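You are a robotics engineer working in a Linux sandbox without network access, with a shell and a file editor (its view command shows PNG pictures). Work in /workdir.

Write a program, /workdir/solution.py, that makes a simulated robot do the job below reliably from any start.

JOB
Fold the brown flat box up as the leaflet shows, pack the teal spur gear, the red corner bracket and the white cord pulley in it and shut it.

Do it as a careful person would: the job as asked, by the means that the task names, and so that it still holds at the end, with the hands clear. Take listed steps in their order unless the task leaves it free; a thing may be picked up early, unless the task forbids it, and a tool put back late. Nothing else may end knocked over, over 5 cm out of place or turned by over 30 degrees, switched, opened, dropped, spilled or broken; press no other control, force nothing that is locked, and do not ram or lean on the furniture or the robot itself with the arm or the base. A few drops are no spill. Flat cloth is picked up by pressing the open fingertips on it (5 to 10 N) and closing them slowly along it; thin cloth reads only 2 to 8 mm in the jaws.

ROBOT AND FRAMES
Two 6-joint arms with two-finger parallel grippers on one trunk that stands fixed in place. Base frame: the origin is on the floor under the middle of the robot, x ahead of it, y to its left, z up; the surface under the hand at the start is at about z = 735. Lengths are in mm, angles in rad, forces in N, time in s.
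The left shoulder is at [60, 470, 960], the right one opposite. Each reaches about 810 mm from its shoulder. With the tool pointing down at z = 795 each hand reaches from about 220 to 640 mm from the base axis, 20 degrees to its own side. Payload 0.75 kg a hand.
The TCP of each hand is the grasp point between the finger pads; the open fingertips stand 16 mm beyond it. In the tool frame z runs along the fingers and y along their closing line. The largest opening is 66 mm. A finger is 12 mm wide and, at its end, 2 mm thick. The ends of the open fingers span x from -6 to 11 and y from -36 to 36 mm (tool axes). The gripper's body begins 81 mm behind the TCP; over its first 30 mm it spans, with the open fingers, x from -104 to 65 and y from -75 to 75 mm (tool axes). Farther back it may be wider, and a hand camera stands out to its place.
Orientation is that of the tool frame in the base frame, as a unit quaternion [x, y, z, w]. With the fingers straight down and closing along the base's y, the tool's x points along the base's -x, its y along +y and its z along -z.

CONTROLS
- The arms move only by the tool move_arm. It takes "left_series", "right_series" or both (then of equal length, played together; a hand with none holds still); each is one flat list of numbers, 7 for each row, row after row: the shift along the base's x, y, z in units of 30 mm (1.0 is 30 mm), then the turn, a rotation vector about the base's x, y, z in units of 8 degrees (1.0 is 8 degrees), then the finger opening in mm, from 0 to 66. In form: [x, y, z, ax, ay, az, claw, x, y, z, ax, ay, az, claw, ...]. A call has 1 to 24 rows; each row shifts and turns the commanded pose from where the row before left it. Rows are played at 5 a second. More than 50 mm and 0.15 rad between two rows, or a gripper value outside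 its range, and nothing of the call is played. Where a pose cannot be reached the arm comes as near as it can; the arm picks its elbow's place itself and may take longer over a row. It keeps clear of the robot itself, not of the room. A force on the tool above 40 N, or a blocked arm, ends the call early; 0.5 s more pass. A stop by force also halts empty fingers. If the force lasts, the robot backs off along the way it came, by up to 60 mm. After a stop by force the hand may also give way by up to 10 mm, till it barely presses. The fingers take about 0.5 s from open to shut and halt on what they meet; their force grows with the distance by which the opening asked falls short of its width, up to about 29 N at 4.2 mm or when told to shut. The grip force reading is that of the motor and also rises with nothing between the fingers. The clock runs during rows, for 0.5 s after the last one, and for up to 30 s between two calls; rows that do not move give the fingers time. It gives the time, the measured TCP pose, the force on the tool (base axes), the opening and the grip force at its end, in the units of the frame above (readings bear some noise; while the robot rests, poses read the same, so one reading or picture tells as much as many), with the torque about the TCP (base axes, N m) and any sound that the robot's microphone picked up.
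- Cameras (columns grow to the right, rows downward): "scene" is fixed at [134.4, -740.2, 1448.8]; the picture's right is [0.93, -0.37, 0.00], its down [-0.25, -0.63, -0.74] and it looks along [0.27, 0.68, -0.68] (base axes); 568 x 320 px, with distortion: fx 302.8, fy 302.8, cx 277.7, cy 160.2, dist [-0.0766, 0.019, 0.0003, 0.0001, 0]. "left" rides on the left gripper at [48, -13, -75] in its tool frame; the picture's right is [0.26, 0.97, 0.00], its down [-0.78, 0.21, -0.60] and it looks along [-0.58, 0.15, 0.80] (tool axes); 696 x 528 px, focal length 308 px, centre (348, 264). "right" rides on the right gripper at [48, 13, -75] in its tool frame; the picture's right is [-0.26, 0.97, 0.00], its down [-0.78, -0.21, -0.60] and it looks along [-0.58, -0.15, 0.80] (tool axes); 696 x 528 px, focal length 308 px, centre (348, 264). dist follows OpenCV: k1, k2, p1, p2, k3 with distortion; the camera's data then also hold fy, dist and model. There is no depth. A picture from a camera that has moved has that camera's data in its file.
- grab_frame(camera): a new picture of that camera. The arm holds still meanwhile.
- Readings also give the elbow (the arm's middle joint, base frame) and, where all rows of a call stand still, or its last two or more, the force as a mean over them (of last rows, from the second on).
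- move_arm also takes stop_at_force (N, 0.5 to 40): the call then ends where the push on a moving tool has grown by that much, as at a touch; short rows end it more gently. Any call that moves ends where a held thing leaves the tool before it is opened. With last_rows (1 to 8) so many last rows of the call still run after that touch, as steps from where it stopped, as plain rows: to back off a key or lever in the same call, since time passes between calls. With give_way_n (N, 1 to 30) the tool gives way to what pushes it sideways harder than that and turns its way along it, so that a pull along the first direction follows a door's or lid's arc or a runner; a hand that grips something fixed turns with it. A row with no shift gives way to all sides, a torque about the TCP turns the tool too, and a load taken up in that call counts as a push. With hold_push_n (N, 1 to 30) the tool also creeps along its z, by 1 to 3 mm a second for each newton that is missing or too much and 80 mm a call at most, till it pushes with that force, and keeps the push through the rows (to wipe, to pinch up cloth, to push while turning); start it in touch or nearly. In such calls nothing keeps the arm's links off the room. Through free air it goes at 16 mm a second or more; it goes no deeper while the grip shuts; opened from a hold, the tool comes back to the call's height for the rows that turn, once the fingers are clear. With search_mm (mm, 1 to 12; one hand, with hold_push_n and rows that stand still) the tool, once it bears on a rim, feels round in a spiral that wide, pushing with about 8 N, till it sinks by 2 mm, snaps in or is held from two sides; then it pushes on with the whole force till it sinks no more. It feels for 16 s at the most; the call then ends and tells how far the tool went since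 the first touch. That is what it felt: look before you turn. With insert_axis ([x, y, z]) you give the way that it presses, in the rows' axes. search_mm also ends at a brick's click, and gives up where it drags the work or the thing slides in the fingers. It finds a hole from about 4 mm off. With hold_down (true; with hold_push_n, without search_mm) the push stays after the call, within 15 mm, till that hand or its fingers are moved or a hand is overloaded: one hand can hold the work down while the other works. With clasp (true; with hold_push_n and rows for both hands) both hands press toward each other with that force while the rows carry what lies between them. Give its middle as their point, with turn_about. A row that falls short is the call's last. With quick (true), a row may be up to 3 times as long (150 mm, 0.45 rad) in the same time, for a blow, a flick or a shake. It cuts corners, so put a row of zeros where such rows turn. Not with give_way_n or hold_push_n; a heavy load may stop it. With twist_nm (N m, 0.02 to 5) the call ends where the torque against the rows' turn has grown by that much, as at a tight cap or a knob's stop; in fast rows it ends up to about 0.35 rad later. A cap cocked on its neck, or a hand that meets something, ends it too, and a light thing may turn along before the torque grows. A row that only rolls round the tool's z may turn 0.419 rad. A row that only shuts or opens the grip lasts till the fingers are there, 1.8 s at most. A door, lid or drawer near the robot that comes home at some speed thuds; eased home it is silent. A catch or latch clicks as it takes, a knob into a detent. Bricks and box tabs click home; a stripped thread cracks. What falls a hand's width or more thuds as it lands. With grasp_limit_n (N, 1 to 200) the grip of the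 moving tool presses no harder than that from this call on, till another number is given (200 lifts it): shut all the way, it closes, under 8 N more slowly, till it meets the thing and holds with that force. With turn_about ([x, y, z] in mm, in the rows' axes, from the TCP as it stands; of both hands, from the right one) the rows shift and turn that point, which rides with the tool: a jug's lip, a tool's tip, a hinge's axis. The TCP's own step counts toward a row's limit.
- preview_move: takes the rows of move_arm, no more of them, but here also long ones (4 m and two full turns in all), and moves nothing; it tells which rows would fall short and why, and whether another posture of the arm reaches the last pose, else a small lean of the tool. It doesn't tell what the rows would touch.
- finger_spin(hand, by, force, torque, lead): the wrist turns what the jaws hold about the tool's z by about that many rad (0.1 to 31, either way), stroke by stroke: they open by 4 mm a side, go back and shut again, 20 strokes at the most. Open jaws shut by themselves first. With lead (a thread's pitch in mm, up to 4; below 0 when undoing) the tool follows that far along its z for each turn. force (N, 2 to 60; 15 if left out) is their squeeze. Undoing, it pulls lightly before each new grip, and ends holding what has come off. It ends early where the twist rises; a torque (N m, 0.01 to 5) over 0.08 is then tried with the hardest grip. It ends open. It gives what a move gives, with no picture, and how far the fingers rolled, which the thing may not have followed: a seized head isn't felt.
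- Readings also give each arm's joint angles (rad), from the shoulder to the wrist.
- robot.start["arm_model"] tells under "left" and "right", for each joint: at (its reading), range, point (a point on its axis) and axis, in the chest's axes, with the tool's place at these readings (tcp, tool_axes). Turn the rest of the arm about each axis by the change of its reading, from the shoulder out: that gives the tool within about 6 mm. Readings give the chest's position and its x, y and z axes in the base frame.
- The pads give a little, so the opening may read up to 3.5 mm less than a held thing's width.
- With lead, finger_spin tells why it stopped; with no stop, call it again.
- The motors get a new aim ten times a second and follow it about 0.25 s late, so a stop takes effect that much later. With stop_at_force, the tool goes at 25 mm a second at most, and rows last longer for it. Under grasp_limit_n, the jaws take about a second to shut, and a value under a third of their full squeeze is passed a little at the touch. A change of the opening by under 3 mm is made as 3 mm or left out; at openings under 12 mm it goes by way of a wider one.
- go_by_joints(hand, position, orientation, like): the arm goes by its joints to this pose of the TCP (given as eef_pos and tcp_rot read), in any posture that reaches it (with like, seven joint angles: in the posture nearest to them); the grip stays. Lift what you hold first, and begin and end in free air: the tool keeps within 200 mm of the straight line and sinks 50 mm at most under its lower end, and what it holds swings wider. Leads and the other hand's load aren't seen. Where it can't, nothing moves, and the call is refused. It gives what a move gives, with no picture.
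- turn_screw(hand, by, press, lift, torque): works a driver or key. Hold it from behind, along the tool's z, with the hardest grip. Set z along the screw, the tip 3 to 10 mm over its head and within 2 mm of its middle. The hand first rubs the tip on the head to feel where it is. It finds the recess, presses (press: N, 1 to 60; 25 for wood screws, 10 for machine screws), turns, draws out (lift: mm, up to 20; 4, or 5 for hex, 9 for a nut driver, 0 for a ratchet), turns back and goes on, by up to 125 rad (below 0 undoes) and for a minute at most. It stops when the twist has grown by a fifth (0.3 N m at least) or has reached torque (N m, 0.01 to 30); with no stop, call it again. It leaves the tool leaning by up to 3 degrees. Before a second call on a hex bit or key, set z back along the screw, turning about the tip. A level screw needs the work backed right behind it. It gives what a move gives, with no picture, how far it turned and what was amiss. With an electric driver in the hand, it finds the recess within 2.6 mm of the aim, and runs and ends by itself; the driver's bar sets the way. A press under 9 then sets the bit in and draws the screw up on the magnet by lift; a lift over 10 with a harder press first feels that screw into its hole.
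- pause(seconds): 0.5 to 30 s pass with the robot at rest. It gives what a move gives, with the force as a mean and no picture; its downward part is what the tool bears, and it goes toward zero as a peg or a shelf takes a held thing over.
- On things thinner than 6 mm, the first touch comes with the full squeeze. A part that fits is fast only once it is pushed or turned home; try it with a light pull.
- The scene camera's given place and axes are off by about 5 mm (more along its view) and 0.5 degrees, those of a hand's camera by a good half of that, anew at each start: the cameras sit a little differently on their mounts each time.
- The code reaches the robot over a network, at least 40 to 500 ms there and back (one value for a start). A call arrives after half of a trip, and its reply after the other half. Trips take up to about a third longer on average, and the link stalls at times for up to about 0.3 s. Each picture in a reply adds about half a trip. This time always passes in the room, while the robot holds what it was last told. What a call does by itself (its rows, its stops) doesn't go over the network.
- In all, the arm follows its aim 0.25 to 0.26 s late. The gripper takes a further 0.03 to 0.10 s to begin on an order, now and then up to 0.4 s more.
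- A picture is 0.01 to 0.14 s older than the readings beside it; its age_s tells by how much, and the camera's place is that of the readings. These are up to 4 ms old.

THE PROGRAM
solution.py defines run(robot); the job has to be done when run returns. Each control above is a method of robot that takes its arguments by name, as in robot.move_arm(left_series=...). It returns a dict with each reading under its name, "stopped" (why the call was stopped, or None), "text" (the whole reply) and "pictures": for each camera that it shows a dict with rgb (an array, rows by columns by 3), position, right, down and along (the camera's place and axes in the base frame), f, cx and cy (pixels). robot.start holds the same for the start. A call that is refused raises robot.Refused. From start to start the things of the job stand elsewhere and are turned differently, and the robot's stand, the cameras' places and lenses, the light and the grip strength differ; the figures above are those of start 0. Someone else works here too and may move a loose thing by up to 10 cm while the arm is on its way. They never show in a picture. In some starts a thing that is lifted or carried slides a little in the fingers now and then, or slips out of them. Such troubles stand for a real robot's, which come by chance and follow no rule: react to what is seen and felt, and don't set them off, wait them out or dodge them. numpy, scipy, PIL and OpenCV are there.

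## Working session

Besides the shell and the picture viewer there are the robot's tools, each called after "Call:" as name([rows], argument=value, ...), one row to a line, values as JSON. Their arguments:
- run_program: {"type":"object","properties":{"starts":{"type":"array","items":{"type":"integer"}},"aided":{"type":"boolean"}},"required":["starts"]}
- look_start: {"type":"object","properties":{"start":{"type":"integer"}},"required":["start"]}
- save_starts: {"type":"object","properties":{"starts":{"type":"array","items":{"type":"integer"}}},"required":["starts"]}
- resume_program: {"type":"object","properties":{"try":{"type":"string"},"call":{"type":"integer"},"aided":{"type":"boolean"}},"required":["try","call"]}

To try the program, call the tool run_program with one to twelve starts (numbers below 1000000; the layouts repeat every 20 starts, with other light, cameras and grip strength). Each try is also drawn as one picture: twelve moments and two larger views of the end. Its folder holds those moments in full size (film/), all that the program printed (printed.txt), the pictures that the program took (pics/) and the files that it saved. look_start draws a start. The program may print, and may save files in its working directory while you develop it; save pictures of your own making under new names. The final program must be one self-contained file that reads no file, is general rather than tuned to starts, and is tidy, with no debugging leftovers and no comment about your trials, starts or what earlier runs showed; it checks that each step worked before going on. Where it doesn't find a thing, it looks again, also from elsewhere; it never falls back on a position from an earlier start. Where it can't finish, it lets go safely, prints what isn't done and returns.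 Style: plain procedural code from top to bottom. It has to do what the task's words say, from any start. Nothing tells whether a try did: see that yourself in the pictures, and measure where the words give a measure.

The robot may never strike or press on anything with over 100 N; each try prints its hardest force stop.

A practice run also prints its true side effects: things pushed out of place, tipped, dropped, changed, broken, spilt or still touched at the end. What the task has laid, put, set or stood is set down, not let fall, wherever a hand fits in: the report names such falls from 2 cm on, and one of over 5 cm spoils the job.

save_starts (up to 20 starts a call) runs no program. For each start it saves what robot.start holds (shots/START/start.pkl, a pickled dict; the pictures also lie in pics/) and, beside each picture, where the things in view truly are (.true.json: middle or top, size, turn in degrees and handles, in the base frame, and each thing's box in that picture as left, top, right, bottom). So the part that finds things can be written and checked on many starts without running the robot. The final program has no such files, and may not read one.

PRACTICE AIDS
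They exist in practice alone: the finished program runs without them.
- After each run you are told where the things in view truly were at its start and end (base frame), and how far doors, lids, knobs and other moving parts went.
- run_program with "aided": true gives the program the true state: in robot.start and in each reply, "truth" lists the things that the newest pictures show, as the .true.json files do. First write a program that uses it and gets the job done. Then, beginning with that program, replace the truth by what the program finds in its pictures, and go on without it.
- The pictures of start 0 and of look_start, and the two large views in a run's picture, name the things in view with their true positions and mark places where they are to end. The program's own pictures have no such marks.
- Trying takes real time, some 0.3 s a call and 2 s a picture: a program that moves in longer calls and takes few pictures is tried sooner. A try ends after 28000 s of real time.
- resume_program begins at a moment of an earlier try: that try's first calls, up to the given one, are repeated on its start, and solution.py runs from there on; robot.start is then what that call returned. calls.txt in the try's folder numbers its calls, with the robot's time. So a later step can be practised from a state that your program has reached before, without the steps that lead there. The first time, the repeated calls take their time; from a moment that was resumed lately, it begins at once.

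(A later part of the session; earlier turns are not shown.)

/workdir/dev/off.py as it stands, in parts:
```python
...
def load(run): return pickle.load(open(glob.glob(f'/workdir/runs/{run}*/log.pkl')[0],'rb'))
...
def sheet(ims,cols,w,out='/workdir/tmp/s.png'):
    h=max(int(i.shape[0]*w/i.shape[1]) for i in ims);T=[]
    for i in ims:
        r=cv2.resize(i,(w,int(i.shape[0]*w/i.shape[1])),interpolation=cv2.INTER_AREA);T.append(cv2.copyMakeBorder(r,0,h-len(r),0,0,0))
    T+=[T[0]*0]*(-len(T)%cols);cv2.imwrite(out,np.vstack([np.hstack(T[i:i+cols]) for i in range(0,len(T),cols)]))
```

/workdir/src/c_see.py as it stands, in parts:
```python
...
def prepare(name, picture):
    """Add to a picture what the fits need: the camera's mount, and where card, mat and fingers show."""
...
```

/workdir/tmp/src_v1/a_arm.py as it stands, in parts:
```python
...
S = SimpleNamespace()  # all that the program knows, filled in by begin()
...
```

```bash
cd /workdir; cat src/e_fold.py
```

```text
# ---------------------------------------------------------------- hands on the card

YIELD = 190.0  # N mm at which a full-length crease gives
ELASTIC = 19.0  # degrees of bend at which it does
UP = np.array([0.0, 0, 1])
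PRESS = 22.0  # N with which one hand holds the card down while the other works


def overfold(rest):
    """How far a crease has to be held folded to spring back to this angle."""
    return min(180.0, (rest + 5.5) / 0.63)


def box_tool(yaw, lean=0.0, toward=0.0):
    return box_axes() @ tool(yaw, lean, toward)


def joints_at(hand, place, R):
    return motor_angles(hand, place - R @ TIP, R)


def go_to(hand, target, height=130, carrying=False):
    """Travel to an aim through free air, no lower than this height, turning the way that the wrist can."""
    steer(hand, TIP)
    place, R, grip, _ = S.aim[hand]
    z = max(TABLE + height, min(place[2], target[0][2]))
    first, last = np.array([*place[:2], max(z, place[2])]), np.array([*target[0][:2], max(z, target[0][2])])
    q0, q1 = joints_at(hand, first, R), joints_at(hand, last, target[1])
    half_way = aim((first + last) / 2, true_tool(hand, (q0 + q1) / 2, S.x)[1], target[2])
    path = [aim(first, R, grip), half_way, aim(last, *target[1:3]), target]
    return move(free=True, carrying=carrying, **{hand: path})


def headroom():
    """The height at which a hand passes over the box as it is folded now."""
    return max(130, placed(S.x, EDGE, EDGE_PANEL)[:, 2].max() - TABLE + 55)


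def withdraw(*hands):
    for hand in hands:
        if S.aim[hand][3].any():
            move(**{hand: aim(*S.aim[hand][:3])})
        if np.linalg.norm(S.aim[hand][0] - parked(hand)[0]) > 1:
            go_to(hand, parked(hand), headroom() if hand == 'right' else 130)


def hold(hand, x, y, R, force=PRESS, z=3):
    """Press the card down with the shut fingertips."""
    low = z + 5.3 * abs(R[2, 0]) + 2 * abs(R[2, 1])
    go_to(hand, aim(at(x, y, low + 12), R, 0))
    move(step=4, **{hand: [aim(at(x, y, low), R, 0), aim(at(x, y, low), R, 0, -force * UP)]})


def work(hand, holder, path, **options):
    """Lead a hand along a path while the holder, pressing on the card, takes up part of its push."""
    place, R, grip, force = S.aim[holder]
    against = [aim(place, R, grip, [*(-0.45 * p[3][:2]), force[2]]) for p in path]
    return move(**{hand: path, holder: against}, **options)


def swing(name, side):
    """For a panel whose parent lies flat: a point of its crease, its level direction, its length."""
    _, out, distance, _ = PANELS[name]
    across_box = side * np.array([abs(out[1]), abs(out[0]), 0])
    return at(*(distance * np.array(out) + across_box + HALF_CARD * UP)), box_axes() @ out


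def swung(out, degrees):
    """Directions along a panel and across it, the way it folds."""
    c, s = np.cos(degrees * DEG), np.sin(degrees * DEG)
    return out * c + UP * s, UP * c - out * s


def by_finger(place, R, out, grip, force=NO_FORCE):
    """An aim for the inner edge of the fingertip that lies toward out."""
    return aim(place - R[:, 1] * np.sign(R[:, 1] @ out) * grip / 2, R, grip, force)


def touch_edge(hand, holder, edge, out, R, push):
    """Land one open finger on the mat beside a flat panel and push on its edge.  Notes the mat's felt height."""
    rim = edge - UP
    go_to(hand, by_finger(rim + 6 * out + 12 * UP, R, out, OPEN))
    move(step=3, **{hand: [by_finger(rim + 4.5 * out, R, out, OPEN, -f * UP) for f in (0, 3)]})
    felt = S.felt[hand] = UP * (where(hand) - S.aim[hand][0])
    work(hand, holder, [by_finger(rim + felt, R, out, OPEN, -push * out - f * UP) for f in (3, 0)], step=2)
    rep('land', hand, holder)


def raise_edge(hand, holder, crease, out, length, R, push, until, elastic=ELASTIC):
    """Crease a flat panel a little by the friction of one open finger that pushes on its edge."""
    rim, first = crease + length * out - UP, 5
    touch_edge(hand, holder, crease + length * out, out, R, first * (until > 0))
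    if until == 0:
        return
    path = []
    for degrees in np.linspace(0, until, 11)[1:]:
        along, across = swung(out, degrees)
        part = min(1, degrees / elastic)
        force = across * YIELD / length * part - along * min(push, first + 14 * part)
        path.append(by_finger(crease + S.felt[hand] + length * along - across, R, out, OPEN, force))
    work(hand, holder, path, step=4, wait=14)
    rep('raised', hand, holder)
    slipped = (path[-1][0] - where(hand)) @ along > 9
    place = where(hand) + 20 * UP * slipped
    work(hand, holder, [aim(place, R, OPEN), by_finger(rim + 8 * out + UP * (place - rim), R, out, OPEN)], step=10)


def pushing(crease, out, length, R, degrees, moment, grip=None):
    """An aim whose outer finger leans a panel over to this angle, against this moment of its crease."""
    along, across = swung(out, degrees)
    place = crease + length * along - HALF_CARD * across - 10 * (along if degrees > 90 else UP)
    place[2] = max(place[2], crease[2] - 0.5)
    way = across if degrees > 80 else unit(0.18 * UP - out)
    force = way * moment / (way @ across) / (length - 10 * (degrees > 90))
    return by_finger(place, R, out, np.interp(degrees, (40, 90), (OPEN, 26)) if grip is None else grip, force)


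def fold_flat(name, hand, holder, lift_at, push_at, length, yaw, rest):
    crease, out = swing(name, lift_at)
    R = box_tool(yaw, 5, np.arctan2(*-np.array(PANELS[name][1])[1::-1]) / DEG)
    raise_edge(hand, holder, crease, out, length, R, 12, 24 * (angle(name) < 8))
    rep('lifted', hand)
    clear_report('lift ' + name)
    over, crease = overfold(rest), swing(name, push_at)[0] + S.felt[hand]
    rim = crease + (length + 6) * out
    work(hand, holder, [by_finger(rim + z * UP, R, out, OPEN) for z in (12, 0)], step=6)
    work(hand, holder, [pushing(crease, out, length, R, a, YIELD * np.clip((a - 6) / ELASTIC, 0, 1))
                        for a in np.arange(6, 61, 6)], step=6)
    rep('60', hand, holder)
    R = box_tool(yaw)
    work(hand, holder, [pushing(crease, out, length, R, a, YIELD) for a in np.linspace(70, over - 8, 9)], step=10)
    target, across = pushing(crease, out, length, R, over, 0)[0], swung(out, over)[1]
    moment, held = YIELD, 0
    for _ in range(20):
        work(hand, holder, [pushing(crease, out, length, R, over, moment)], wait=1)
        short = (target - where(hand)) @ across
        rep(('over', round(moment), round(short, 1)), hand)
        moment += np.clip(15 * short, -60, 50) * (abs(short) > 0.7)
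        held += short < 1.5
        if held == 6 or moment > 3.5 * YIELD:
            break
    work(hand, holder, [pushing(crease, out, length, R, a, 0) for a in np.linspace(over - 10, rest - 12, 7)], step=10)
    expect(name, rest, 4)
    rep('folded', hand)
    clear_report('push ' + name)


def folded(angles):
    """The estimate as it would be if some creases had these angles."""
    x = S.x.copy()
    for crease, degrees in angles.items():
        x[INDEX[crease]] = degrees * DEG
    return x


def frame_with(name, angles):
    return panel_frames(folded(angles))[name]


def riding(name, degrees, point, R):
    """Place and axes of something that rides with a panel, given on the flat blank."""
    turn, shift = frame_with(name, {name: degrees})
    return turn @ [*point, 0] + shift, turn @ R


def astride(pointing, face):
    """Tool axes on the flat blank: the fingers point along a heading and close across the card."""
    z, y = rot_z(pointing * DEG)[:, 0], face * UP
    return np.array([np.cross(y, z), y, z]).T


def handy(hand, name, degrees, point, pointing):
    """Of the two ways to be astride a panel at this angle, the one that leaves the wrist more room to roll."""
    return min((astride(pointing, face) for face in (1, -1)),
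               key=lambda R: abs(joints_at(hand, *riding(name, degrees, point, R))[5]))


def bend(hand, name, point, pointing, rest, gap=30, height=90):
    """Pinch a standing panel, fold it beyond the angle wanted, let it spring back and let go."""
    start, over = angle(name), overfold(rest)
    R = handy(hand, name, (start + over) / 2, point, pointing)
    place, axes = riding(name, start, point, R)
    go_to(hand, aim(place - 40 * axes[:, 2], axes, gap), height)
    move(step=12, **{hand: aim(place, axes, gap)})
    move(wait=2, **{hand: aim(place, axes, 0)})
    rep(('pinched', S.reply[hand + '_opening']), hand)
    if not 0.6 < S.reply[hand + '_opening'] < 6:
        raise RuntimeError(f'the {name} is not between the fingers')
    move(step=8, **{hand: [aim(*riding(name, a, point, R), 0) for a in np.linspace(start, over, 30)]})
    S.reply = S.robot.pause(seconds=7)
    rep('over', hand)
    move(step=8, **{hand: [aim(*riding(name, a, point, R), 0) for a in np.linspace(over, rest, 12)]})
    place, axes = riding(name, rest, point, R)
    move(wait=2, **{hand: aim(place, axes, 20)})
    move(step=15, **{hand: aim(place - 40 * axes[:, 2], axes, 20)})
    expect(name, rest, 4)
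    rep('bent', hand)
    clear_report(name)


def reaching(hand, point, radial):
    """The most upright tool axes with which this hand works at a point with elbow and wrist well bent."""
    for lean in range(41):
        R = tool(radial, lean, radial)
        q = joints_at(hand, point, R)
        if q[2] > 1.05 or q[4] < 0.45:
            break
    return R


def route(start, goal):
    """Poses from one to another that keep the box to the right for as long as they can, away from the parts."""
    t = np.linspace(0, 1, 13)[:, None]
    late = np.array([False, True, False]) == (goal[1] > start[1])
    return start + (goal - start) * np.where(late, t ** 2, 1 - (1 - t) ** 2)


def drag(goal):
    """Drag the box to a pose, with each hand's fingertips pressing on a spot of the flat card."""
    poses, paths = route(S.x[BOX], goal), {}
    for hand, y in (('left', 165), ('right', -200)):
        points = np.array([[*p[:2], TABLE] + rot_z(p[2]) @ [0, y, 0] for p in poses])
        axes = [reaching(hand, p, heading(hand, points.mean(0))) for p in points]
        hold(hand, 0, y, axes[0], 11)
        points += where(hand) - points[0]
        friction = min(3.6, np.linalg.norm(points[-1] - points[0]))
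        paths[hand] = [aim([*p[:2], S.aim[hand][0][2]], R, 0, friction * unit(way + 1e-9) - 11 * UP)
                       for p, R, way in zip(points, axes, np.gradient(points, axis=0))]
    move(step=8, wait=1, **paths)
    rep('slid', *HANDS)
    move(**{h: aim(where(h), S.aim[h][1], 0, -4 * UP) for h in HANDS})
    S.x[BOX] = goal
    doubt(BOX, [10, 10, 3 * DEG])
    clear_report('slide')


def outline_score(view, x):
    """How much more card than mat the box would cover in this view."""
    uv = pixels(view, camera(view, x), placed(x, EDGE, EDGE_PANEL))[0]
    covered = np.zeros(view.card.shape, np.uint8)
    for i in range(len(NAMES)):
        cv2.fillPoly(covered, [np.round(np.clip(uv[EDGE_PANEL == i], -5000, 5000)).astype(np.int32)], 1)
    return np.sum((view.card - view.mat)[covered > 0])


def states_of(name):
    """The angles that a crease, and those that fold with it, may be left at."""
    if name == 'front wall':
        return [dict(zip((name, 'wall top', 'inner wall'), angles)) for angles in
                ((0, 0, 0), (3, 8, 15), (50, 12, 8), (52, 28, 30), (52, 41, 69), (52, 58, 50), (90, 90, 90))]
    if name == 'back wall':
        return [{name: wall, 'lid': lid} for wall in range(0, 91, 6) for lid in (0, 8, 16, 30, 50, 70, 90)]
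    return [{name: degrees} for degrees in range(-20, 121, 4)]


def scan(view, name):
    """Take the state of a crease that suits the view best, if the expected one is clearly at odds with it."""
    score, best = max(((outline_score(view, folded(angles)), angles) for angles in states_of(name)), key=lambda s: s[0])
    if score > outline_score(view, S.x) + 900:
        say('  scan', angle(name), '->', best, score - outline_score(view, S.x))
        for crease, degrees in best.items():
            expect(crease, degrees, 6)


def locate(view, creases):
    """Fit the box, and these creases' angles, to a view: where it should be, or else round about."""
    x, P, best = S.x.copy(), S.P.copy(), (0.6, None, None)
    around = [(70 * np.cos(a), 70 * np.sin(a), 25) for a in np.arange(6) * np.pi / 3]
    for dx, dy, spread in [(0, 0, 4), (0, 0, 25)] + around:
        S.x, S.P = x.copy(), P.copy()
        S.x[BOX] += [dx, dy, 0]
        doubt(BOX, [spread, spread, spread * DEG / 4])
        unsure = S.P.copy()
        if creases and fit(view, 0.3) >= 0.3:
            S.x, S.P = np.r_[x[:BOX.start], S.x[BOX], x[CREASES]], unsure
            for name in creases:
                scan(view, name)
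        share = fit(view, 0)
        S.last = share if best[1] is None else max(share, best[0])
        if share > best[0]:
            best = (share, S.x, S.P)
        if best[0] > (0.78 if spread < 25 else 0.68):
            break
    S.x, S.P = (x, P) if best[1] is None else best[1:]
    return best[1] is not None


def look(hand, *creases, y=0):
    """Find the box anew from above one of its ends; failing that, from elsewhere."""
    for viewer, yaw in ((hand, 90), (hand, 50), (HANDS[hand == 'left'], 80), (hand, 70)):
        height = headroom() if viewer == 'right' else 130
        target = view_of(viewer, at(0, y, 20), box_tool(yaw * MIRROR[viewer]), max(310, height + 150))
        go_to(viewer, target, height)
        found = locate(snap(viewer), creases)
        say('look', viewer, found, round(100 * S.last), est(), state())
        withdraw(viewer)
        if found:
            return
    raise LookupError('the box is not to be found')


def let_go():
    """Stop pushing, open the fingers a little and draw both hands back along their own axes."""
    for hand in HANDS:
        steer(hand, TIP)
    move(**{h: aim(where(h), S.aim[h][1], S.aim[h][2]) for h in HANDS})
    move(wait=2, **{h: aim(*S.aim[h][:2], min(OPEN, S.reply[h + '_opening'] + 14)) for h in HANDS})
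    move(step=12, **{h: aim(S.aim[h][0] - 45 * S.aim[h][1][:, 2] + 10 * UP, *S.aim[h][1:3]) for h in HANDS})


def attempt(step, *arguments):
    """Do one step and take the hands away, also where a force, a refusal or a missed grip ends it early."""
    try:
        step(*arguments)
    except (RuntimeError, S.robot.Refused) as trouble:
        say('TROUBLE', step.__name__, arguments, trouble, state())
        let_go()
    withdraw('right', 'left')


def bring_box(goal, hand):
    """Drag the box till it lies at this pose."""
    for _ in range(5):
        look(hand)
        miss = abs(S.x[BOX] - goal)
        if miss[:2].max() < 7 and miss[2] < 3 * DEG:
            return True
        attempt(drag, goal)
    return False
```

```bash
cd /workdir; cat > tmp/m2.py <<'EOF'
exec(open('dev/off.py').read())
ims=[]
for run,idx in (('052_start0',(24,66)),('052_start15',(57,66)),('052_start2',(60,69))):
    L=load(run+'/../'+run);cast={}
    for i,e in enumerate(L):
        if e['name']!='left': continue
        vars(S).update(copy.deepcopy(e['S']));S.cast=cast;v=prepare(e['name'],e['pic'])
        if i in idx:
            r,g,b=np.moveaxis(v.rgb,2,0)
            o=(np.clip(v.rgb,0,255)//2).astype(np.uint8)
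            loose=(r>1.02*g)&(r<1.9*g)&(r>1.33*b)&(r>30)&(v.free>0)
            o[loose]=[255,255,0];o[v.card>0]=[255,120,0]; o[v.mat>0]=[0,200,0]
            ims+=[np.clip(v.rgb*1.4,0,255).astype(np.uint8)[...,::-1].copy(),o[...,::-1].copy()]
sheet(ims,4,420)
EOF
python3 tmp/m2.py
```

```text
(no output)
```

View /workdir/tmp/s.png

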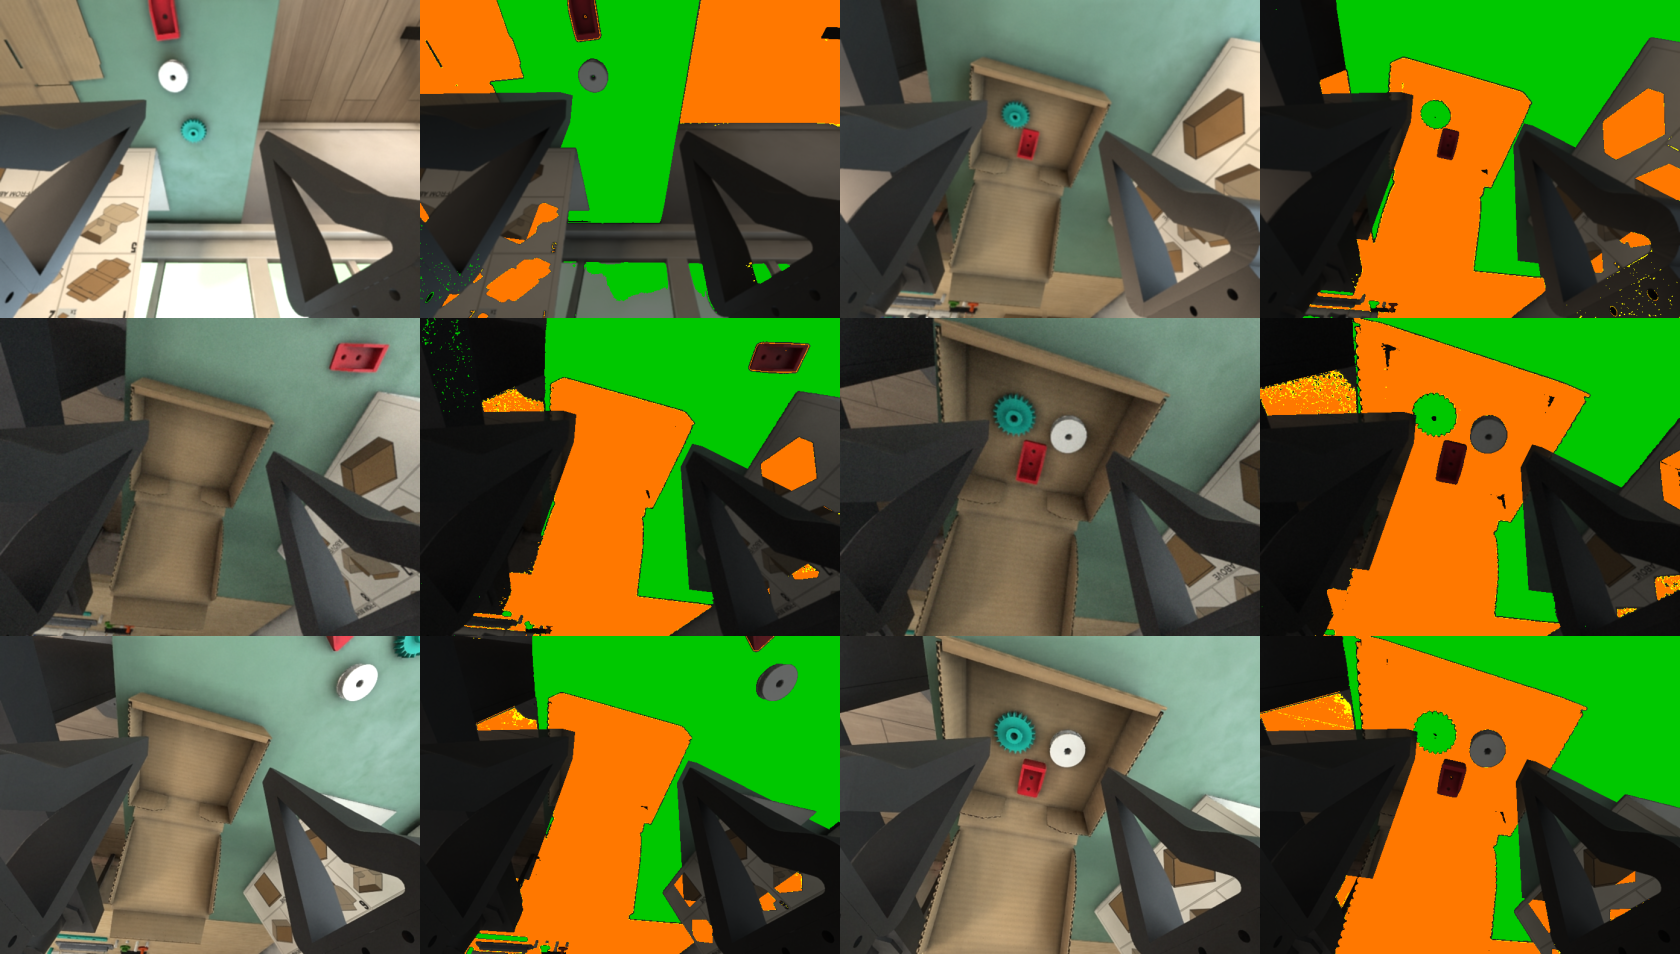

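```bash
cd /workdir; cat src/f_steps.py src/g_lid.py src/h_shut.py; for s in 21 24 25; do cat runs/059_start$s/printed.txt; wc -l runs/059_start$s/calls.txt; done; head -5 runs/059_start24/calls.txt; grep -n -i "stop\|force" runs/059_start2*/calls.txt | head
```

```text
# ---------------------------------------------------------------- the leaflet's steps


def fold_side(name):
    m = PANELS[name][1][0]
    hand, holder = ('right', 'left')[::m]
    half = 90 - 90 * m
    hold(holder, 5 - 45 * m - 10 * (m < 0) - 5 * (m > 0), -30 * m, box_tool(half - 90, 29, half - 50))
    fold_flat(name, hand, holder, -48 * m, -70 * m, 53, half + 90, 88)
    for ear in (name.replace('side', 'front ear'), name.replace('side', 'back ear')):
        expect(ear, -12, 8)
    withdraw(hand)


def fold_ears(names):
    """Fold in these ears, which are at one end of the box."""
    end = PANELS[names[0]][1][1]
    hand, holder = ('left', 'right')[::end]
    hold(holder, 0, -180 * end, box_tool(0, 5, 90 * end), 12)
    for name in names:
        m = PANELS[PANELS[name][0]][1][0]
        bend(hand, name, (125 * m, 123 * end), 90 + 90 * m, 87)
    withdraw(hand)


def rolling(wall, roll):
    """The left hand's aim with the front wall and the inner wall folded so far: the finger that is
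    nearer to the box pushes the inner wall, the other one backs the front wall."""
    out, top, felt = box_axes()[:, 1], min(90, 0.65 * roll), S.felt['left']
    turn, shift = frame_with('inner wall', {'front wall': wall, 'wall top': top, 'inner wall': roll - top})
    along, across = turn[:, 1], turn[:, 2]
    edge = turn @ [45, 197.5, -HALF_CARD] + shift + felt
    lean = np.interp(roll, (80, 110), (24, 0))
    if wall + roll < 90:
        place = edge - 14 * UP
        place[2] = max(place[2], TABLE + 1 + felt[2])
    else:
        place = edge - np.interp(roll, (90, 155), (14, 5)) * along
    place += np.interp(roll, (60, 120), (2, 0)) * out
    if wall < 90:
        way = unit(0.18 * UP - out)
        lever = np.cross(edge - at(0, 86.5 if wall else 143, HALF_CARD), way) @ box_axes()[:, 0]
        force = way * YIELD * min(1, roll / 38) / lever
    else:
        force = (across * YIELD / 38 - out * np.interp(roll, (70, 155), (0, 8))
                 - UP * np.interp(roll, (100, 155), (0, 4)))
    span = (88 - in_box(place)[1]) / np.cos(lean * DEG)
    grip = np.interp(roll, (45, 60, 80, 100), (0, 62, 62, span)) if roll < 100 else span
    return by_finger(place, box_tool(0, lean, -90), -out, grip, force)


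def backing(wall, push=0.0):
    """The left hand's aim with its lower finger against the front wall and the other one over the inner wall."""
    turn, shift = frame_with('front wall', {'front wall': wall})
    place = turn @ [45, 124, -HALF_CARD] + shift
    return by_finger(place, box_tool(0, 40, -90), box_axes()[:, 1], OPEN, push * turn[:, 2])


def get_under_inner_wall():
    """Crease the inner wall till it stands off the mat, and push the left fingers under it."""
    raise_edge('left', 'right', at(0, 143, HALF_CARD), box_axes()[:, 1], 54.5, box_tool(0, 5, -90), 12, 45, 38)
    for name in ('front wall', 'wall top', 'inner wall'):
        expect(name, 4, 5)
    rep('lifted', 'left')
    R = box_tool(0, 24, -90)
    go_to('left', aim(at(45, 208, 12) + S.felt['left'], R, 0), 40)
    move(step=4, left=aim(at(45, 208, 1) + S.felt['left'], R, 0))
    work('left', 'right', [rolling(0, r) for r in range(10, 46, 5)], step=8)
    rep('first leg', 'left', 'right')


def press_wall_top(y):
    """Press the right hand on the top of the wall that the left one pinches, till the tabs click.  The pinch is
    eased by turns, as its pads hold the inner wall up.  Tells whether the fingertips stayed on the top."""
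    pinch, R = S.aim['left'][:2]
    top, pressing = at(-62, in_box(where('left'))[1] + y, 57), box_tool(90, 22, 35)
    move(free=True, right=[aim(top + z * UP, pressing, 0) for z in (18, 9)])
    move(step=4, right=[aim(top, pressing, 0, -force * UP) for force in (0, 8)])
    rep('on top', 'left', 'right')
    for force, grip in ((force, grip) for force in (20, 20, 23, 25, 27) for grip in (0, 14)):
        if where('right')[2] < TABLE + 52:
            move(left=aim(pinch, R, 0), right=aim(where('right'), pressing, 0))
            move(right=aim(where('right') - pressing[:, 2] * (TABLE + 78 - where('right')[2]), pressing, 0))
            return False
        if not S.clicked:
            move(wait=3, left=aim(pinch, R, grip), right=aim(top, pressing, 0, -force * UP))
            rep(('press', force, S.reply['left_opening']), 'left', 'right')
    move(right=aim(top, pressing, 0, -3 * UP))
    return True


def lock_inner_wall():
    """Squeeze the inner wall upright and press its tabs home in their slots."""
    R, felt = S.aim['left'][1], S.felt['left']
    for again in range(3):
        if again:
            work('left', 'right', [rolling(90, r) for r in (135, 115, *range(120, 156, 5))], step=8)
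        move(wait=4, left=aim(at(45, 83, 9) + felt, R, 0))
        rep(('shut', S.reply['left_opening']), 'left')
        if S.reply['left_opening'] < 16:
            break
    if not 5 < S.reply['left_opening'] < 16:
        raise RuntimeError('the front wall is not between the fingers')
    move(left=aim(at(45, in_box(where('left'))[1], 9) + felt, R, 0), right=aim(*S.aim['right'][:3]))
    move(right=[aim(at(-10, -85, 75), S.aim['right'][1], 0), aim(at(-62, -85, 85), box_tool(90, 22, 35), 0)])
    on_top = any(press_wall_top(y) for y in (-1.5, 2, -5))
    S.x[BOX][:2] += box_axes()[:2, 1] * (in_box(where('left'))[1] - 83)
    move(wait=3, left=aim(at(45, 81, 9) + felt, R, 40))
    rep('open', 'left', 'right')
    move(left=[aim(at(*p), R, 40) for p in ((58, 83, 22), (82, 83, 72), (90, 200, 120))])
    withdraw('left')
    if S.clicked:
        move(wait=8, right=aim(*S.aim['right'][:3], -21 * UP * on_top))
        rep('home', 'right')
        for name in ('front wall', 'wall top', 'inner wall'):
            expect(name, 90, 0.5)


def roll_front_wall():
    """Fold the front wall up and roll the inner wall in over the ears, going on from how far they are folded."""
    hold('right', 0, -44, box_tool(0, 30, 90))
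    wall, roll = angle('front wall'), angle('wall top') + angle('inner wall')
    S.clicked = False
    if wall < 25:
        get_under_inner_wall()
    else:
        place, R, grip, _ = backing(wall) if roll > 75 else rolling(wall, roll)
        go_to('left', aim(place + 45 * box_axes()[:, 1], R, grip))
    if wall >= 25 and roll > 75:
        legs = [[backing(w, push) for w, push in np.linspace((wall, 0), (90, 5), 8)]
                + [rolling(90, r) for r in range(115, 156, 5)]]
    else:
        legs = [[rolling(w, 45) for w in np.linspace(wall + 5, 90, 18)],
                [rolling(90, r) for r in range(50, 81, 5)], [rolling(90, r) for r in range(85, 156, 5)]]
    for leg in legs:
        work('left', 'right', leg, step=8)
        rep(('leg', S.reply['left_opening']), 'left', 'right')
    for name, degrees in states_of('front wall')[4].items():
        expect(name, degrees, 5)
    lock_inner_wall()
    clear_report('front wall')


def lid_frame(wall, lid, flap=0.0, name='lid'):
    return frame_with(name, {'back wall': wall, 'lid': lid, 'flap': flap})


def on_flap(wall, lid, flap=0.0, pull=0.0):
    """The aim of a hand that pinches the flap and pulls on it, with the three creases bent so far."""
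    turn, shift = lid_frame(wall, lid, flap, 'flap')
    return aim(turn @ [0, -325, 0] + shift, turn @ astride(65, 1), 0, pull * turn @ [0, -1, 0.3])


def raise_lid():
    hold('left', 0, 10, box_tool(0, 20, -90), 15)
    back = -box_axes()[:, 1]
    raise_edge('right', 'left', at(0, -139.9, HALF_CARD), back, 207.1, box_tool(0, 5, 90), 5, 37)
    rep('set', 'right', 'left')
    R = on_flap(12, 26)[1]
    move(right=[by_finger(at(0, y, z), R, back, OPEN) for y, z in ((-375, 90), (-375, 15), (-319, 15))])
    rep('under', 'right', 'left')
    move(step=12, right=[by_finger(on_flap(w, 7 + 1.6 * w)[0], R, back, OPEN) for w in range(0, 13, 3)])
    move(wait=2, right=on_flap(12, 26))
    rep(('pinched', S.reply['right_opening']), 'right', 'left')
    if S.reply['right_opening'] < 0.6:
        raise RuntimeError('the flap is not between the fingers')
    for part in (range(15, 40, 3), range(40, 60, 4), range(60, 91, 5)):
        work('right', 'left', [on_flap(w, np.interp(w, (12, 35), (26, 12)), 0, 3.5) for w in part], step=12)
        rep(('lid', part[-1]), 'right', 'left')
    S.reply = S.robot.pause(seconds=6)
    rep('up', 'right', 'left')
    work('right', 'left', [on_flap(w, 10, 0, (w - 50) / 12) for w in range(85, 49, -5)])
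    place, R = S.aim['right'][:2]
    move(wait=1, right=aim(place, R, OPEN))
    move(right=aim(place - 45 * R[:, 2], R, OPEN))
    expect('back wall', 38, 4)
    expect('lid', 16, 3)
    rep('rest', 'right', 'left')
    clear_report('raise lid')


def round_wing(name, R, degrees, back=0.0, above=0.0):
    """The aim of a hand that has a wing, folded so far, and the lid between its fingers."""
    m, half = PANELS[name][1][0], (90 - degrees / 2) * DEG
    turn, shift = panel_frames(S.x)['lid']
    middle = np.array([-m * np.cos(half), 0, np.sin(half)])
    place = turn @ ([86 * m, -267 - above, 0] + middle * (38 * np.cos(half) - 7 - back)) + shift
    force = turn @ middle * np.interp(degrees, (76, 100, 125, 150), (0, 2.5, 2, 0)) * (back == 0)
    return aim(place, riding(name, 90 + degrees / 2, (0, 0), R)[1], min(OPEN, 76 * np.sin(half) + 3 + back), force)


def fold_wing(name):
    """Crease a wing by a pinch, then squeeze it against the lid so that it stays at over a right angle."""
    point = (121 * PANELS[name][1][0], -269)
    hold('left', 0, -45, box_tool(0, 26, -90))
    if angle(name) < 60:
        bend('right', name, point, 90, 74, OPEN, 250)
    R = handy('right', name, 150, point, 90)
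    go_to('right', round_wing(name, R, 74, 35, 95), 250)
    move(right=round_wing(name, R, 74, 35))
    move(step=10, right=round_wing(name, R, 74))
    rep('astride', 'right')
    for part in (range(80, 120, 8), range(120, 166, 9)):
        work('right', 'left', [round_wing(name, R, a) for a in part], step=8)
        rep(('squeezed', S.reply['right_opening'], S.reply['right_grip_force']), 'right')
    S.reply = S.robot.pause(seconds=7)
    rep('held', 'right')
    work('right', 'left', [round_wing(name, R, a, 2) for a in range(150, 89, -15)], step=8)
    move(right=[round_wing(name, R, 90, 35), round_wing(name, R, 90, 35, 95)])
    expect(name, 98, 4)
    rep('wing', 'right')
    clear_report(name)


def fold_flap():
    hold('left', 0, -45, box_tool(0, 26, -90))
    bend('right', 'flap', (0, -328), 72, 57, OPEN, 250)


def tipping(wall, lid):
    """The right hand's aim when its upper finger has tipped back wall and lid over so far."""
    turn, shift = lid_frame(wall, lid)
    force = turn[:, 2] * np.interp(wall + lid, (55, 115, 130), (0, 2, 4))
    return by_finger(turn @ [0, -190, -3] + shift, box_tool(0, 55, 90), box_axes()[:, 1], OPEN, force)


def tucking(lid, flap, push=0.0):
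    """The left hand's aim with one fingertip on the lid and the other one on the flap."""
    (lid_turn, lid_shift), (turn, shift) = lid_frame(90, lid), lid_frame(90, lid, flap, 'flap')
    upper, lower = lid_turn @ [0, -280, -HALF_CARD] + lid_shift, turn @ [0, -327, -HALF_CARD] + shift
    span = box_axes().T @ (lower - upper)
    R = box_tool(0, np.arctan2(-span[2], span[1]) / DEG, -90)
    return aim((upper + lower) / 2, R, np.linalg.norm(span), push * turn[:, 2] + lid_turn[:, 2])


def bracing(push, behind=0.0):
    """The right hand's aim with its lower finger against the back wall."""
    ahead = box_axes()[:, 1]
    return by_finger(at(0, -88 - behind, 42), box_tool(0, 55, 90), -ahead, OPEN, push * ahead)


def shut_lid():
    ahead = box_axes()[:, 1]
    hold('left', 0, 71, box_tool(0, 66, -90), 16, 56)  # the finger's side lies on the front wall, its tip is clear
    wall, lid = angle('back wall'), angle('lid')
    place, R = tipping(wall, lid)[:2]
    go_to('right', aim(place - 120 * ahead + 30 * UP, R, OPEN), 230)
    rep('behind', 'right', 'left')
    bent = min(lid + 12, 58)
    work('right', 'left', [tipping(w, l) for w, l in np.linspace((wall, lid), (90, bent), 12)], step=12)
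    rep('upright', 'right', 'left')
    work('right', 'left', [tipping(90, a) for a in np.linspace(bent, 60, 9)[1:]], step=4, wait=1)
    rep('tipped', 'right', 'left')
    move(right=aim(where('right'), S.aim['right'][1], OPEN, 0.7 * ahead - 4.5 * UP))
    rep('eased', 'right', 'left')
    place, R = S.aim['left'][:2]
    move(step=8, left=[aim(place + y * ahead + z * UP, R, 0) for y, z in ((0, 0), (3, 4), (3, 4), (75, 14))])
    rep('off', 'right', 'left')
    place, R, grip, _ = tucking(60, 57)
    go_to('left', aim(place + 25 * UP, R, grip), 170)
    rep('above', 'right', 'left')
    move(step=6, left=[tucking(a, 57) for a in (60, 69)])
    rep('taken', 'right', 'left')
    move(step=4, right=[bracing(0, 7), bracing(0), bracing(1)])
    rep('braced', 'right', 'left')
    for part in ((65, 73, 81), (89, 97), (106,)):
        pushes = [min(6, (f - 57) * 0.19) for f in part]
        move(step=4, wait=1, left=[tucking(69, f, p) for f, p in zip(part, pushes)], right=[bracing(p) for p in pushes])
        rep(('flap', part[-1], S.reply['left_opening']), 'right', 'left')
    move(step=4, wait=1, left=[tucking(a, 106, 6) for a in (73, 77, 81)], right=[bracing(6)] * 3)
    rep('in', 'right', 'left')
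    turn, shift = lid_frame(90, 81)
    tip = turn @ [0, -280, -HALF_CARD] + shift
    move(step=4, left=[by_finger(tip, box_tool(0, 20, -90), -ahead, g, -2 * UP) for g in (36, OPEN)],
         right=[bracing(3)] * 2)
    rep('freed', 'right', 'left')
    for f in (1, 3):
        move(step=4, wait=1, left=by_finger(at(0, 54, 56), box_tool(0, 15, -90), -ahead, OPEN, -f * UP))
        rep(('pressed', f), 'right', 'left')
    move(right=[bracing(0), bracing(0, 30)])
    for name, degrees, spread in (('back wall', 88, 2), ('lid', 92, 5), ('flap', 75, 15)):
        expect(name, degrees, spread)
    clear_report('shut')


def press_lid():
    hold('left', 0, 50, box_tool(0, 15, -90), 3, 80)
    move(step=4, wait=2, left=aim(at(0, 50, 57), *S.aim['left'][1:]))
The box is folded, packed and shut.
454 runs/059_start21/calls.txt
Trouble: stopped in row 2 (left hand): the force on the tool passed its limit at 40 N (the readings are from after the stop); the commanded pose is now the measured one
The box is folded, packed and shut.
530 runs/059_start24/calls.txt
The box is folded, packed and shut.
568 runs/059_start25/calls.txt
1 2.7 s move_arm
2 2.7 s grab_frame
3 4.6 s move_arm
4 4.7 s grab_frame
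5 6.4 s move_arm
```

```bash
cd /workdir; for s in 21 24 25; do echo; echo $s; ls runs/059_start$s/pics/*.png | xargs -n1 basename | sed 's/_left.png/L/;s/_right.png/R/;s/_scene.png/S/' | tr '\n' ' '; done; cat > dev/pics.py <<'EOF'
import sys,glob,cv2,numpy as np
run,a,b=sys.argv[1],int(sys.argv[2]),int(sys.argv[3]);cols=int(sys.argv[4]) if len(sys.argv)>4 else 6
T=[]
for f in sorted(glob.glob(f'/workdir/runs/{run}/pics/*.png')):
    n=f.split('/')[-1]
    if a<=int(n.split('_')[0])<=b:
        w=1680//cols;i=cv2.resize(cv2.convertScaleAbs(cv2.imread(f),alpha=1.25),(w,w*528//696),interpolation=cv2.INTER_AREA);cv2.putText(i,n[:-4],(3,14),0,0.5,(0,255,255),1);T.append(i)
T+=[T[0]*0]*(-len(T)%cols);cv2.imwrite('/workdir/tmp/s.png',np.vstack([np.hstack(T[i:i+cols]) for i in range(0,len(T),cols)]))
EOF
python3 dev/pics.py 059_start24 70 600 8
```

```text
21
000L 000R 000S 002S 004R 006R 009R 012R 014R 017R 019R 022R 024R 027R 031L 033L 036L 038L 041L 043L 046L 048L 051L 053L 057L 060L 062L 065L 069R 088R 105R 141R 170R 173L 175L 178L 180L 183L 199L 214L 217L 248L 251R 281R 284L 321L 324R 351R 380R 409R 427R 430L 433L 435L 447L 450L 452L 464L 467L 469L 480L 483L 508L 512L 
24
000L 000R 000S 002S 004R 006R 009R 011R 014R 016R 019R 021R 024R 026R 030L 032L 034L 037L 039L 042L 044L 047L 049L 052L 056L 058L 060L 063L 066L 068L 081L 083L 096L 098L 100L 103L 106R 124R 140R 173R 202R 205L 208L 210L 212L 214L 216L 227L 229L 231L 234L 237L 253L 267L 270L 299L 302R 331R 334L 371L 374R 401R 430R 458R 476R 479L 483L 486L 496L 499L 501L 513L 516L 518L 529L 532L 535L 538L 540L 542L 545L 548L 560L 563L 588L 
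25
000L 000R 000S 002S 004R 006R 009R 012R 014R 017R 019R 022R 024R 027R 031L 033L 036L 038L 041L 043L 046L 048L 051L 053L 057L 060L 062L 065L 069R 087R 104R 139R 168R 171L 173L 176L 178L 180L 182L 193L 195L 206L 209L 211L 213L 216L 232L 246L 250L 280L 283R 313R 316L 353L 356R 383R 411R 439R 457R 460L 463L 465L 477L 480L 482L 494L 497L 499L 510L 513L 517L 520L 522L 524L 526L 528L 530L 532L 534L 536L 538L 540L 542L 544L 546L 548L 550L 552L 555L 557L 559L 561L 563L 565L 567L 570L 573L 576L 578L 580L 582L 584L 586L 598L 601L 626L 629L 
```

View /workdir/tmp/s.png

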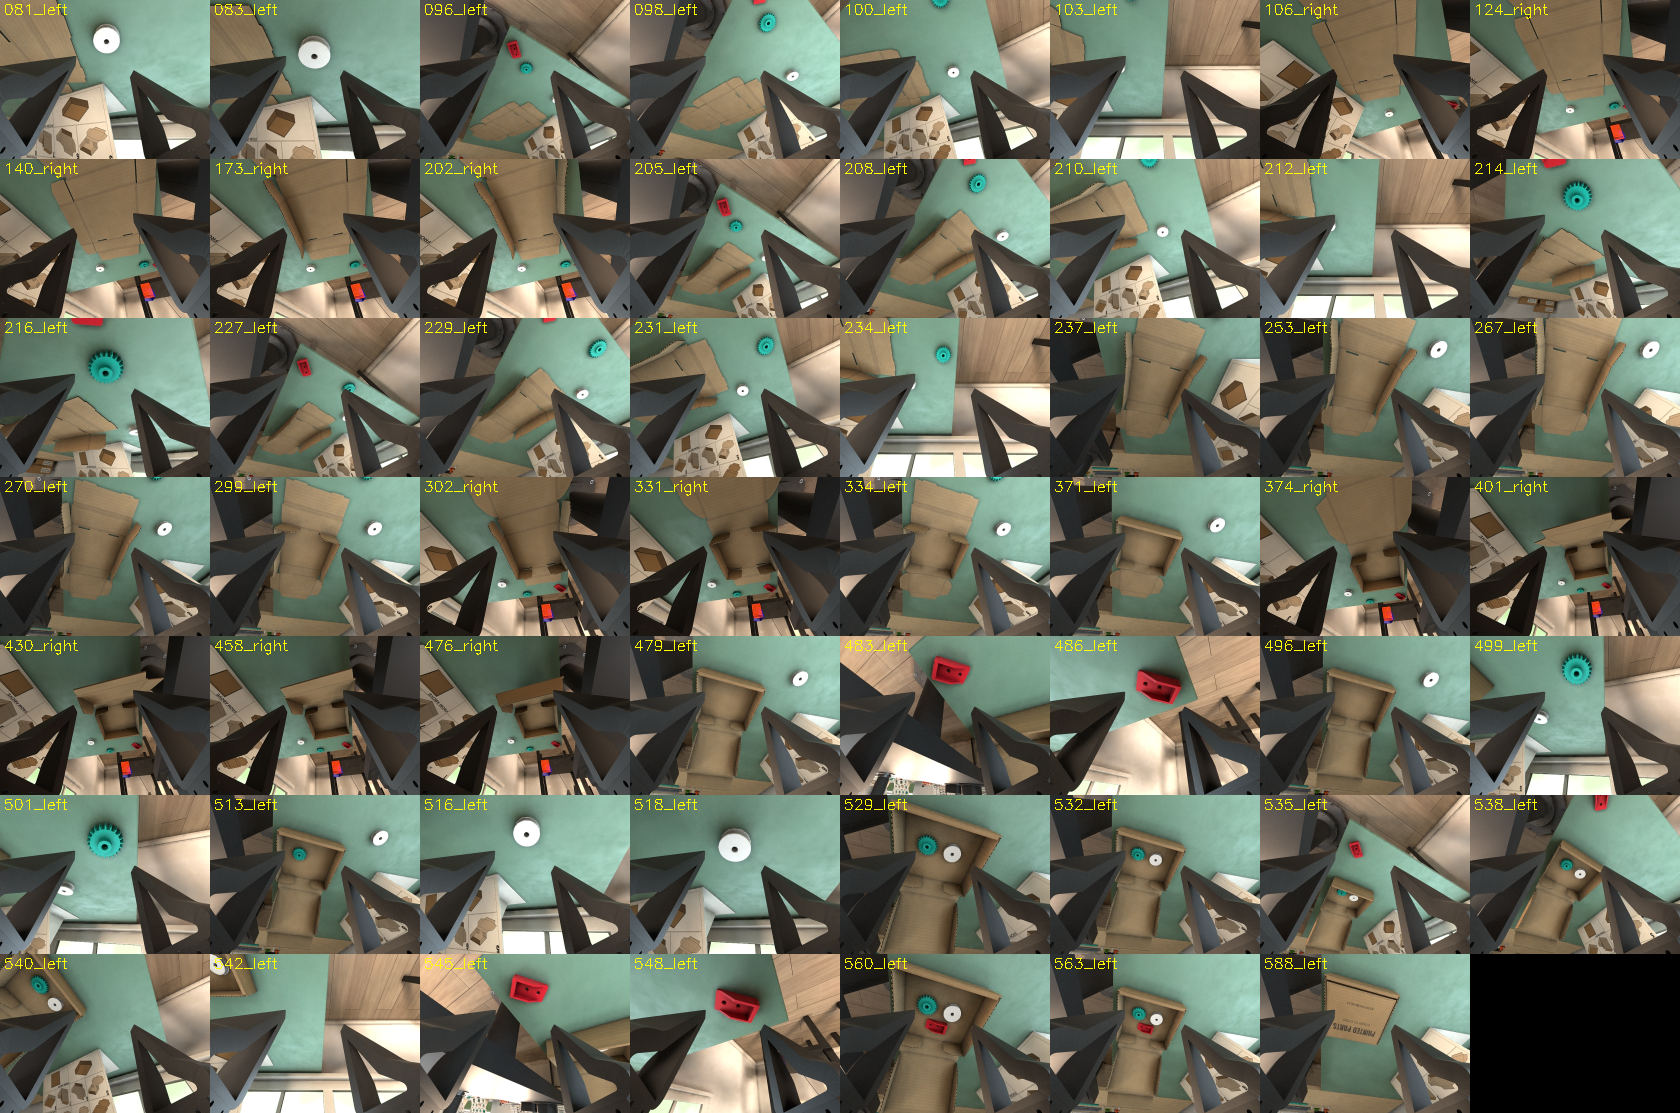

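```bash
cd /workdir; python3 dev/pics.py 059_start25 455 700 8; sed -n 425,450p runs/059_start24/calls.txt | tr '\n' ';'
```

```text
425 1017.3 s move_arm;426 1022.5 s move_arm;427 1022.5 s grab_frame;428 1028.1 s move_arm;429 1030.3 s move_arm;430 1030.4 s grab_frame;431 1032.2 s move_arm;432 1034.9 s move_arm;433 1035.9 s move_arm;434 1036.6 s move_arm;435 1038.4 s move_arm;436 1040.0 s move_arm;437 1041.5 s move_arm;438 1045.5 s move_arm;439 1048.9 s move_arm;440 1048.9 s grab_frame;441 1053.0 s move_arm;442 1056.2 s move_arm;443 1056.2 s grab_frame;444 1057.2 s move_arm;445 1057.3 s grab_frame;446 1059.1 s move_arm;447 1061.5 s move_arm;448 1062.5 s move_arm;449 1066.7 s move_arm;450 1068.3 s move_arm;
```

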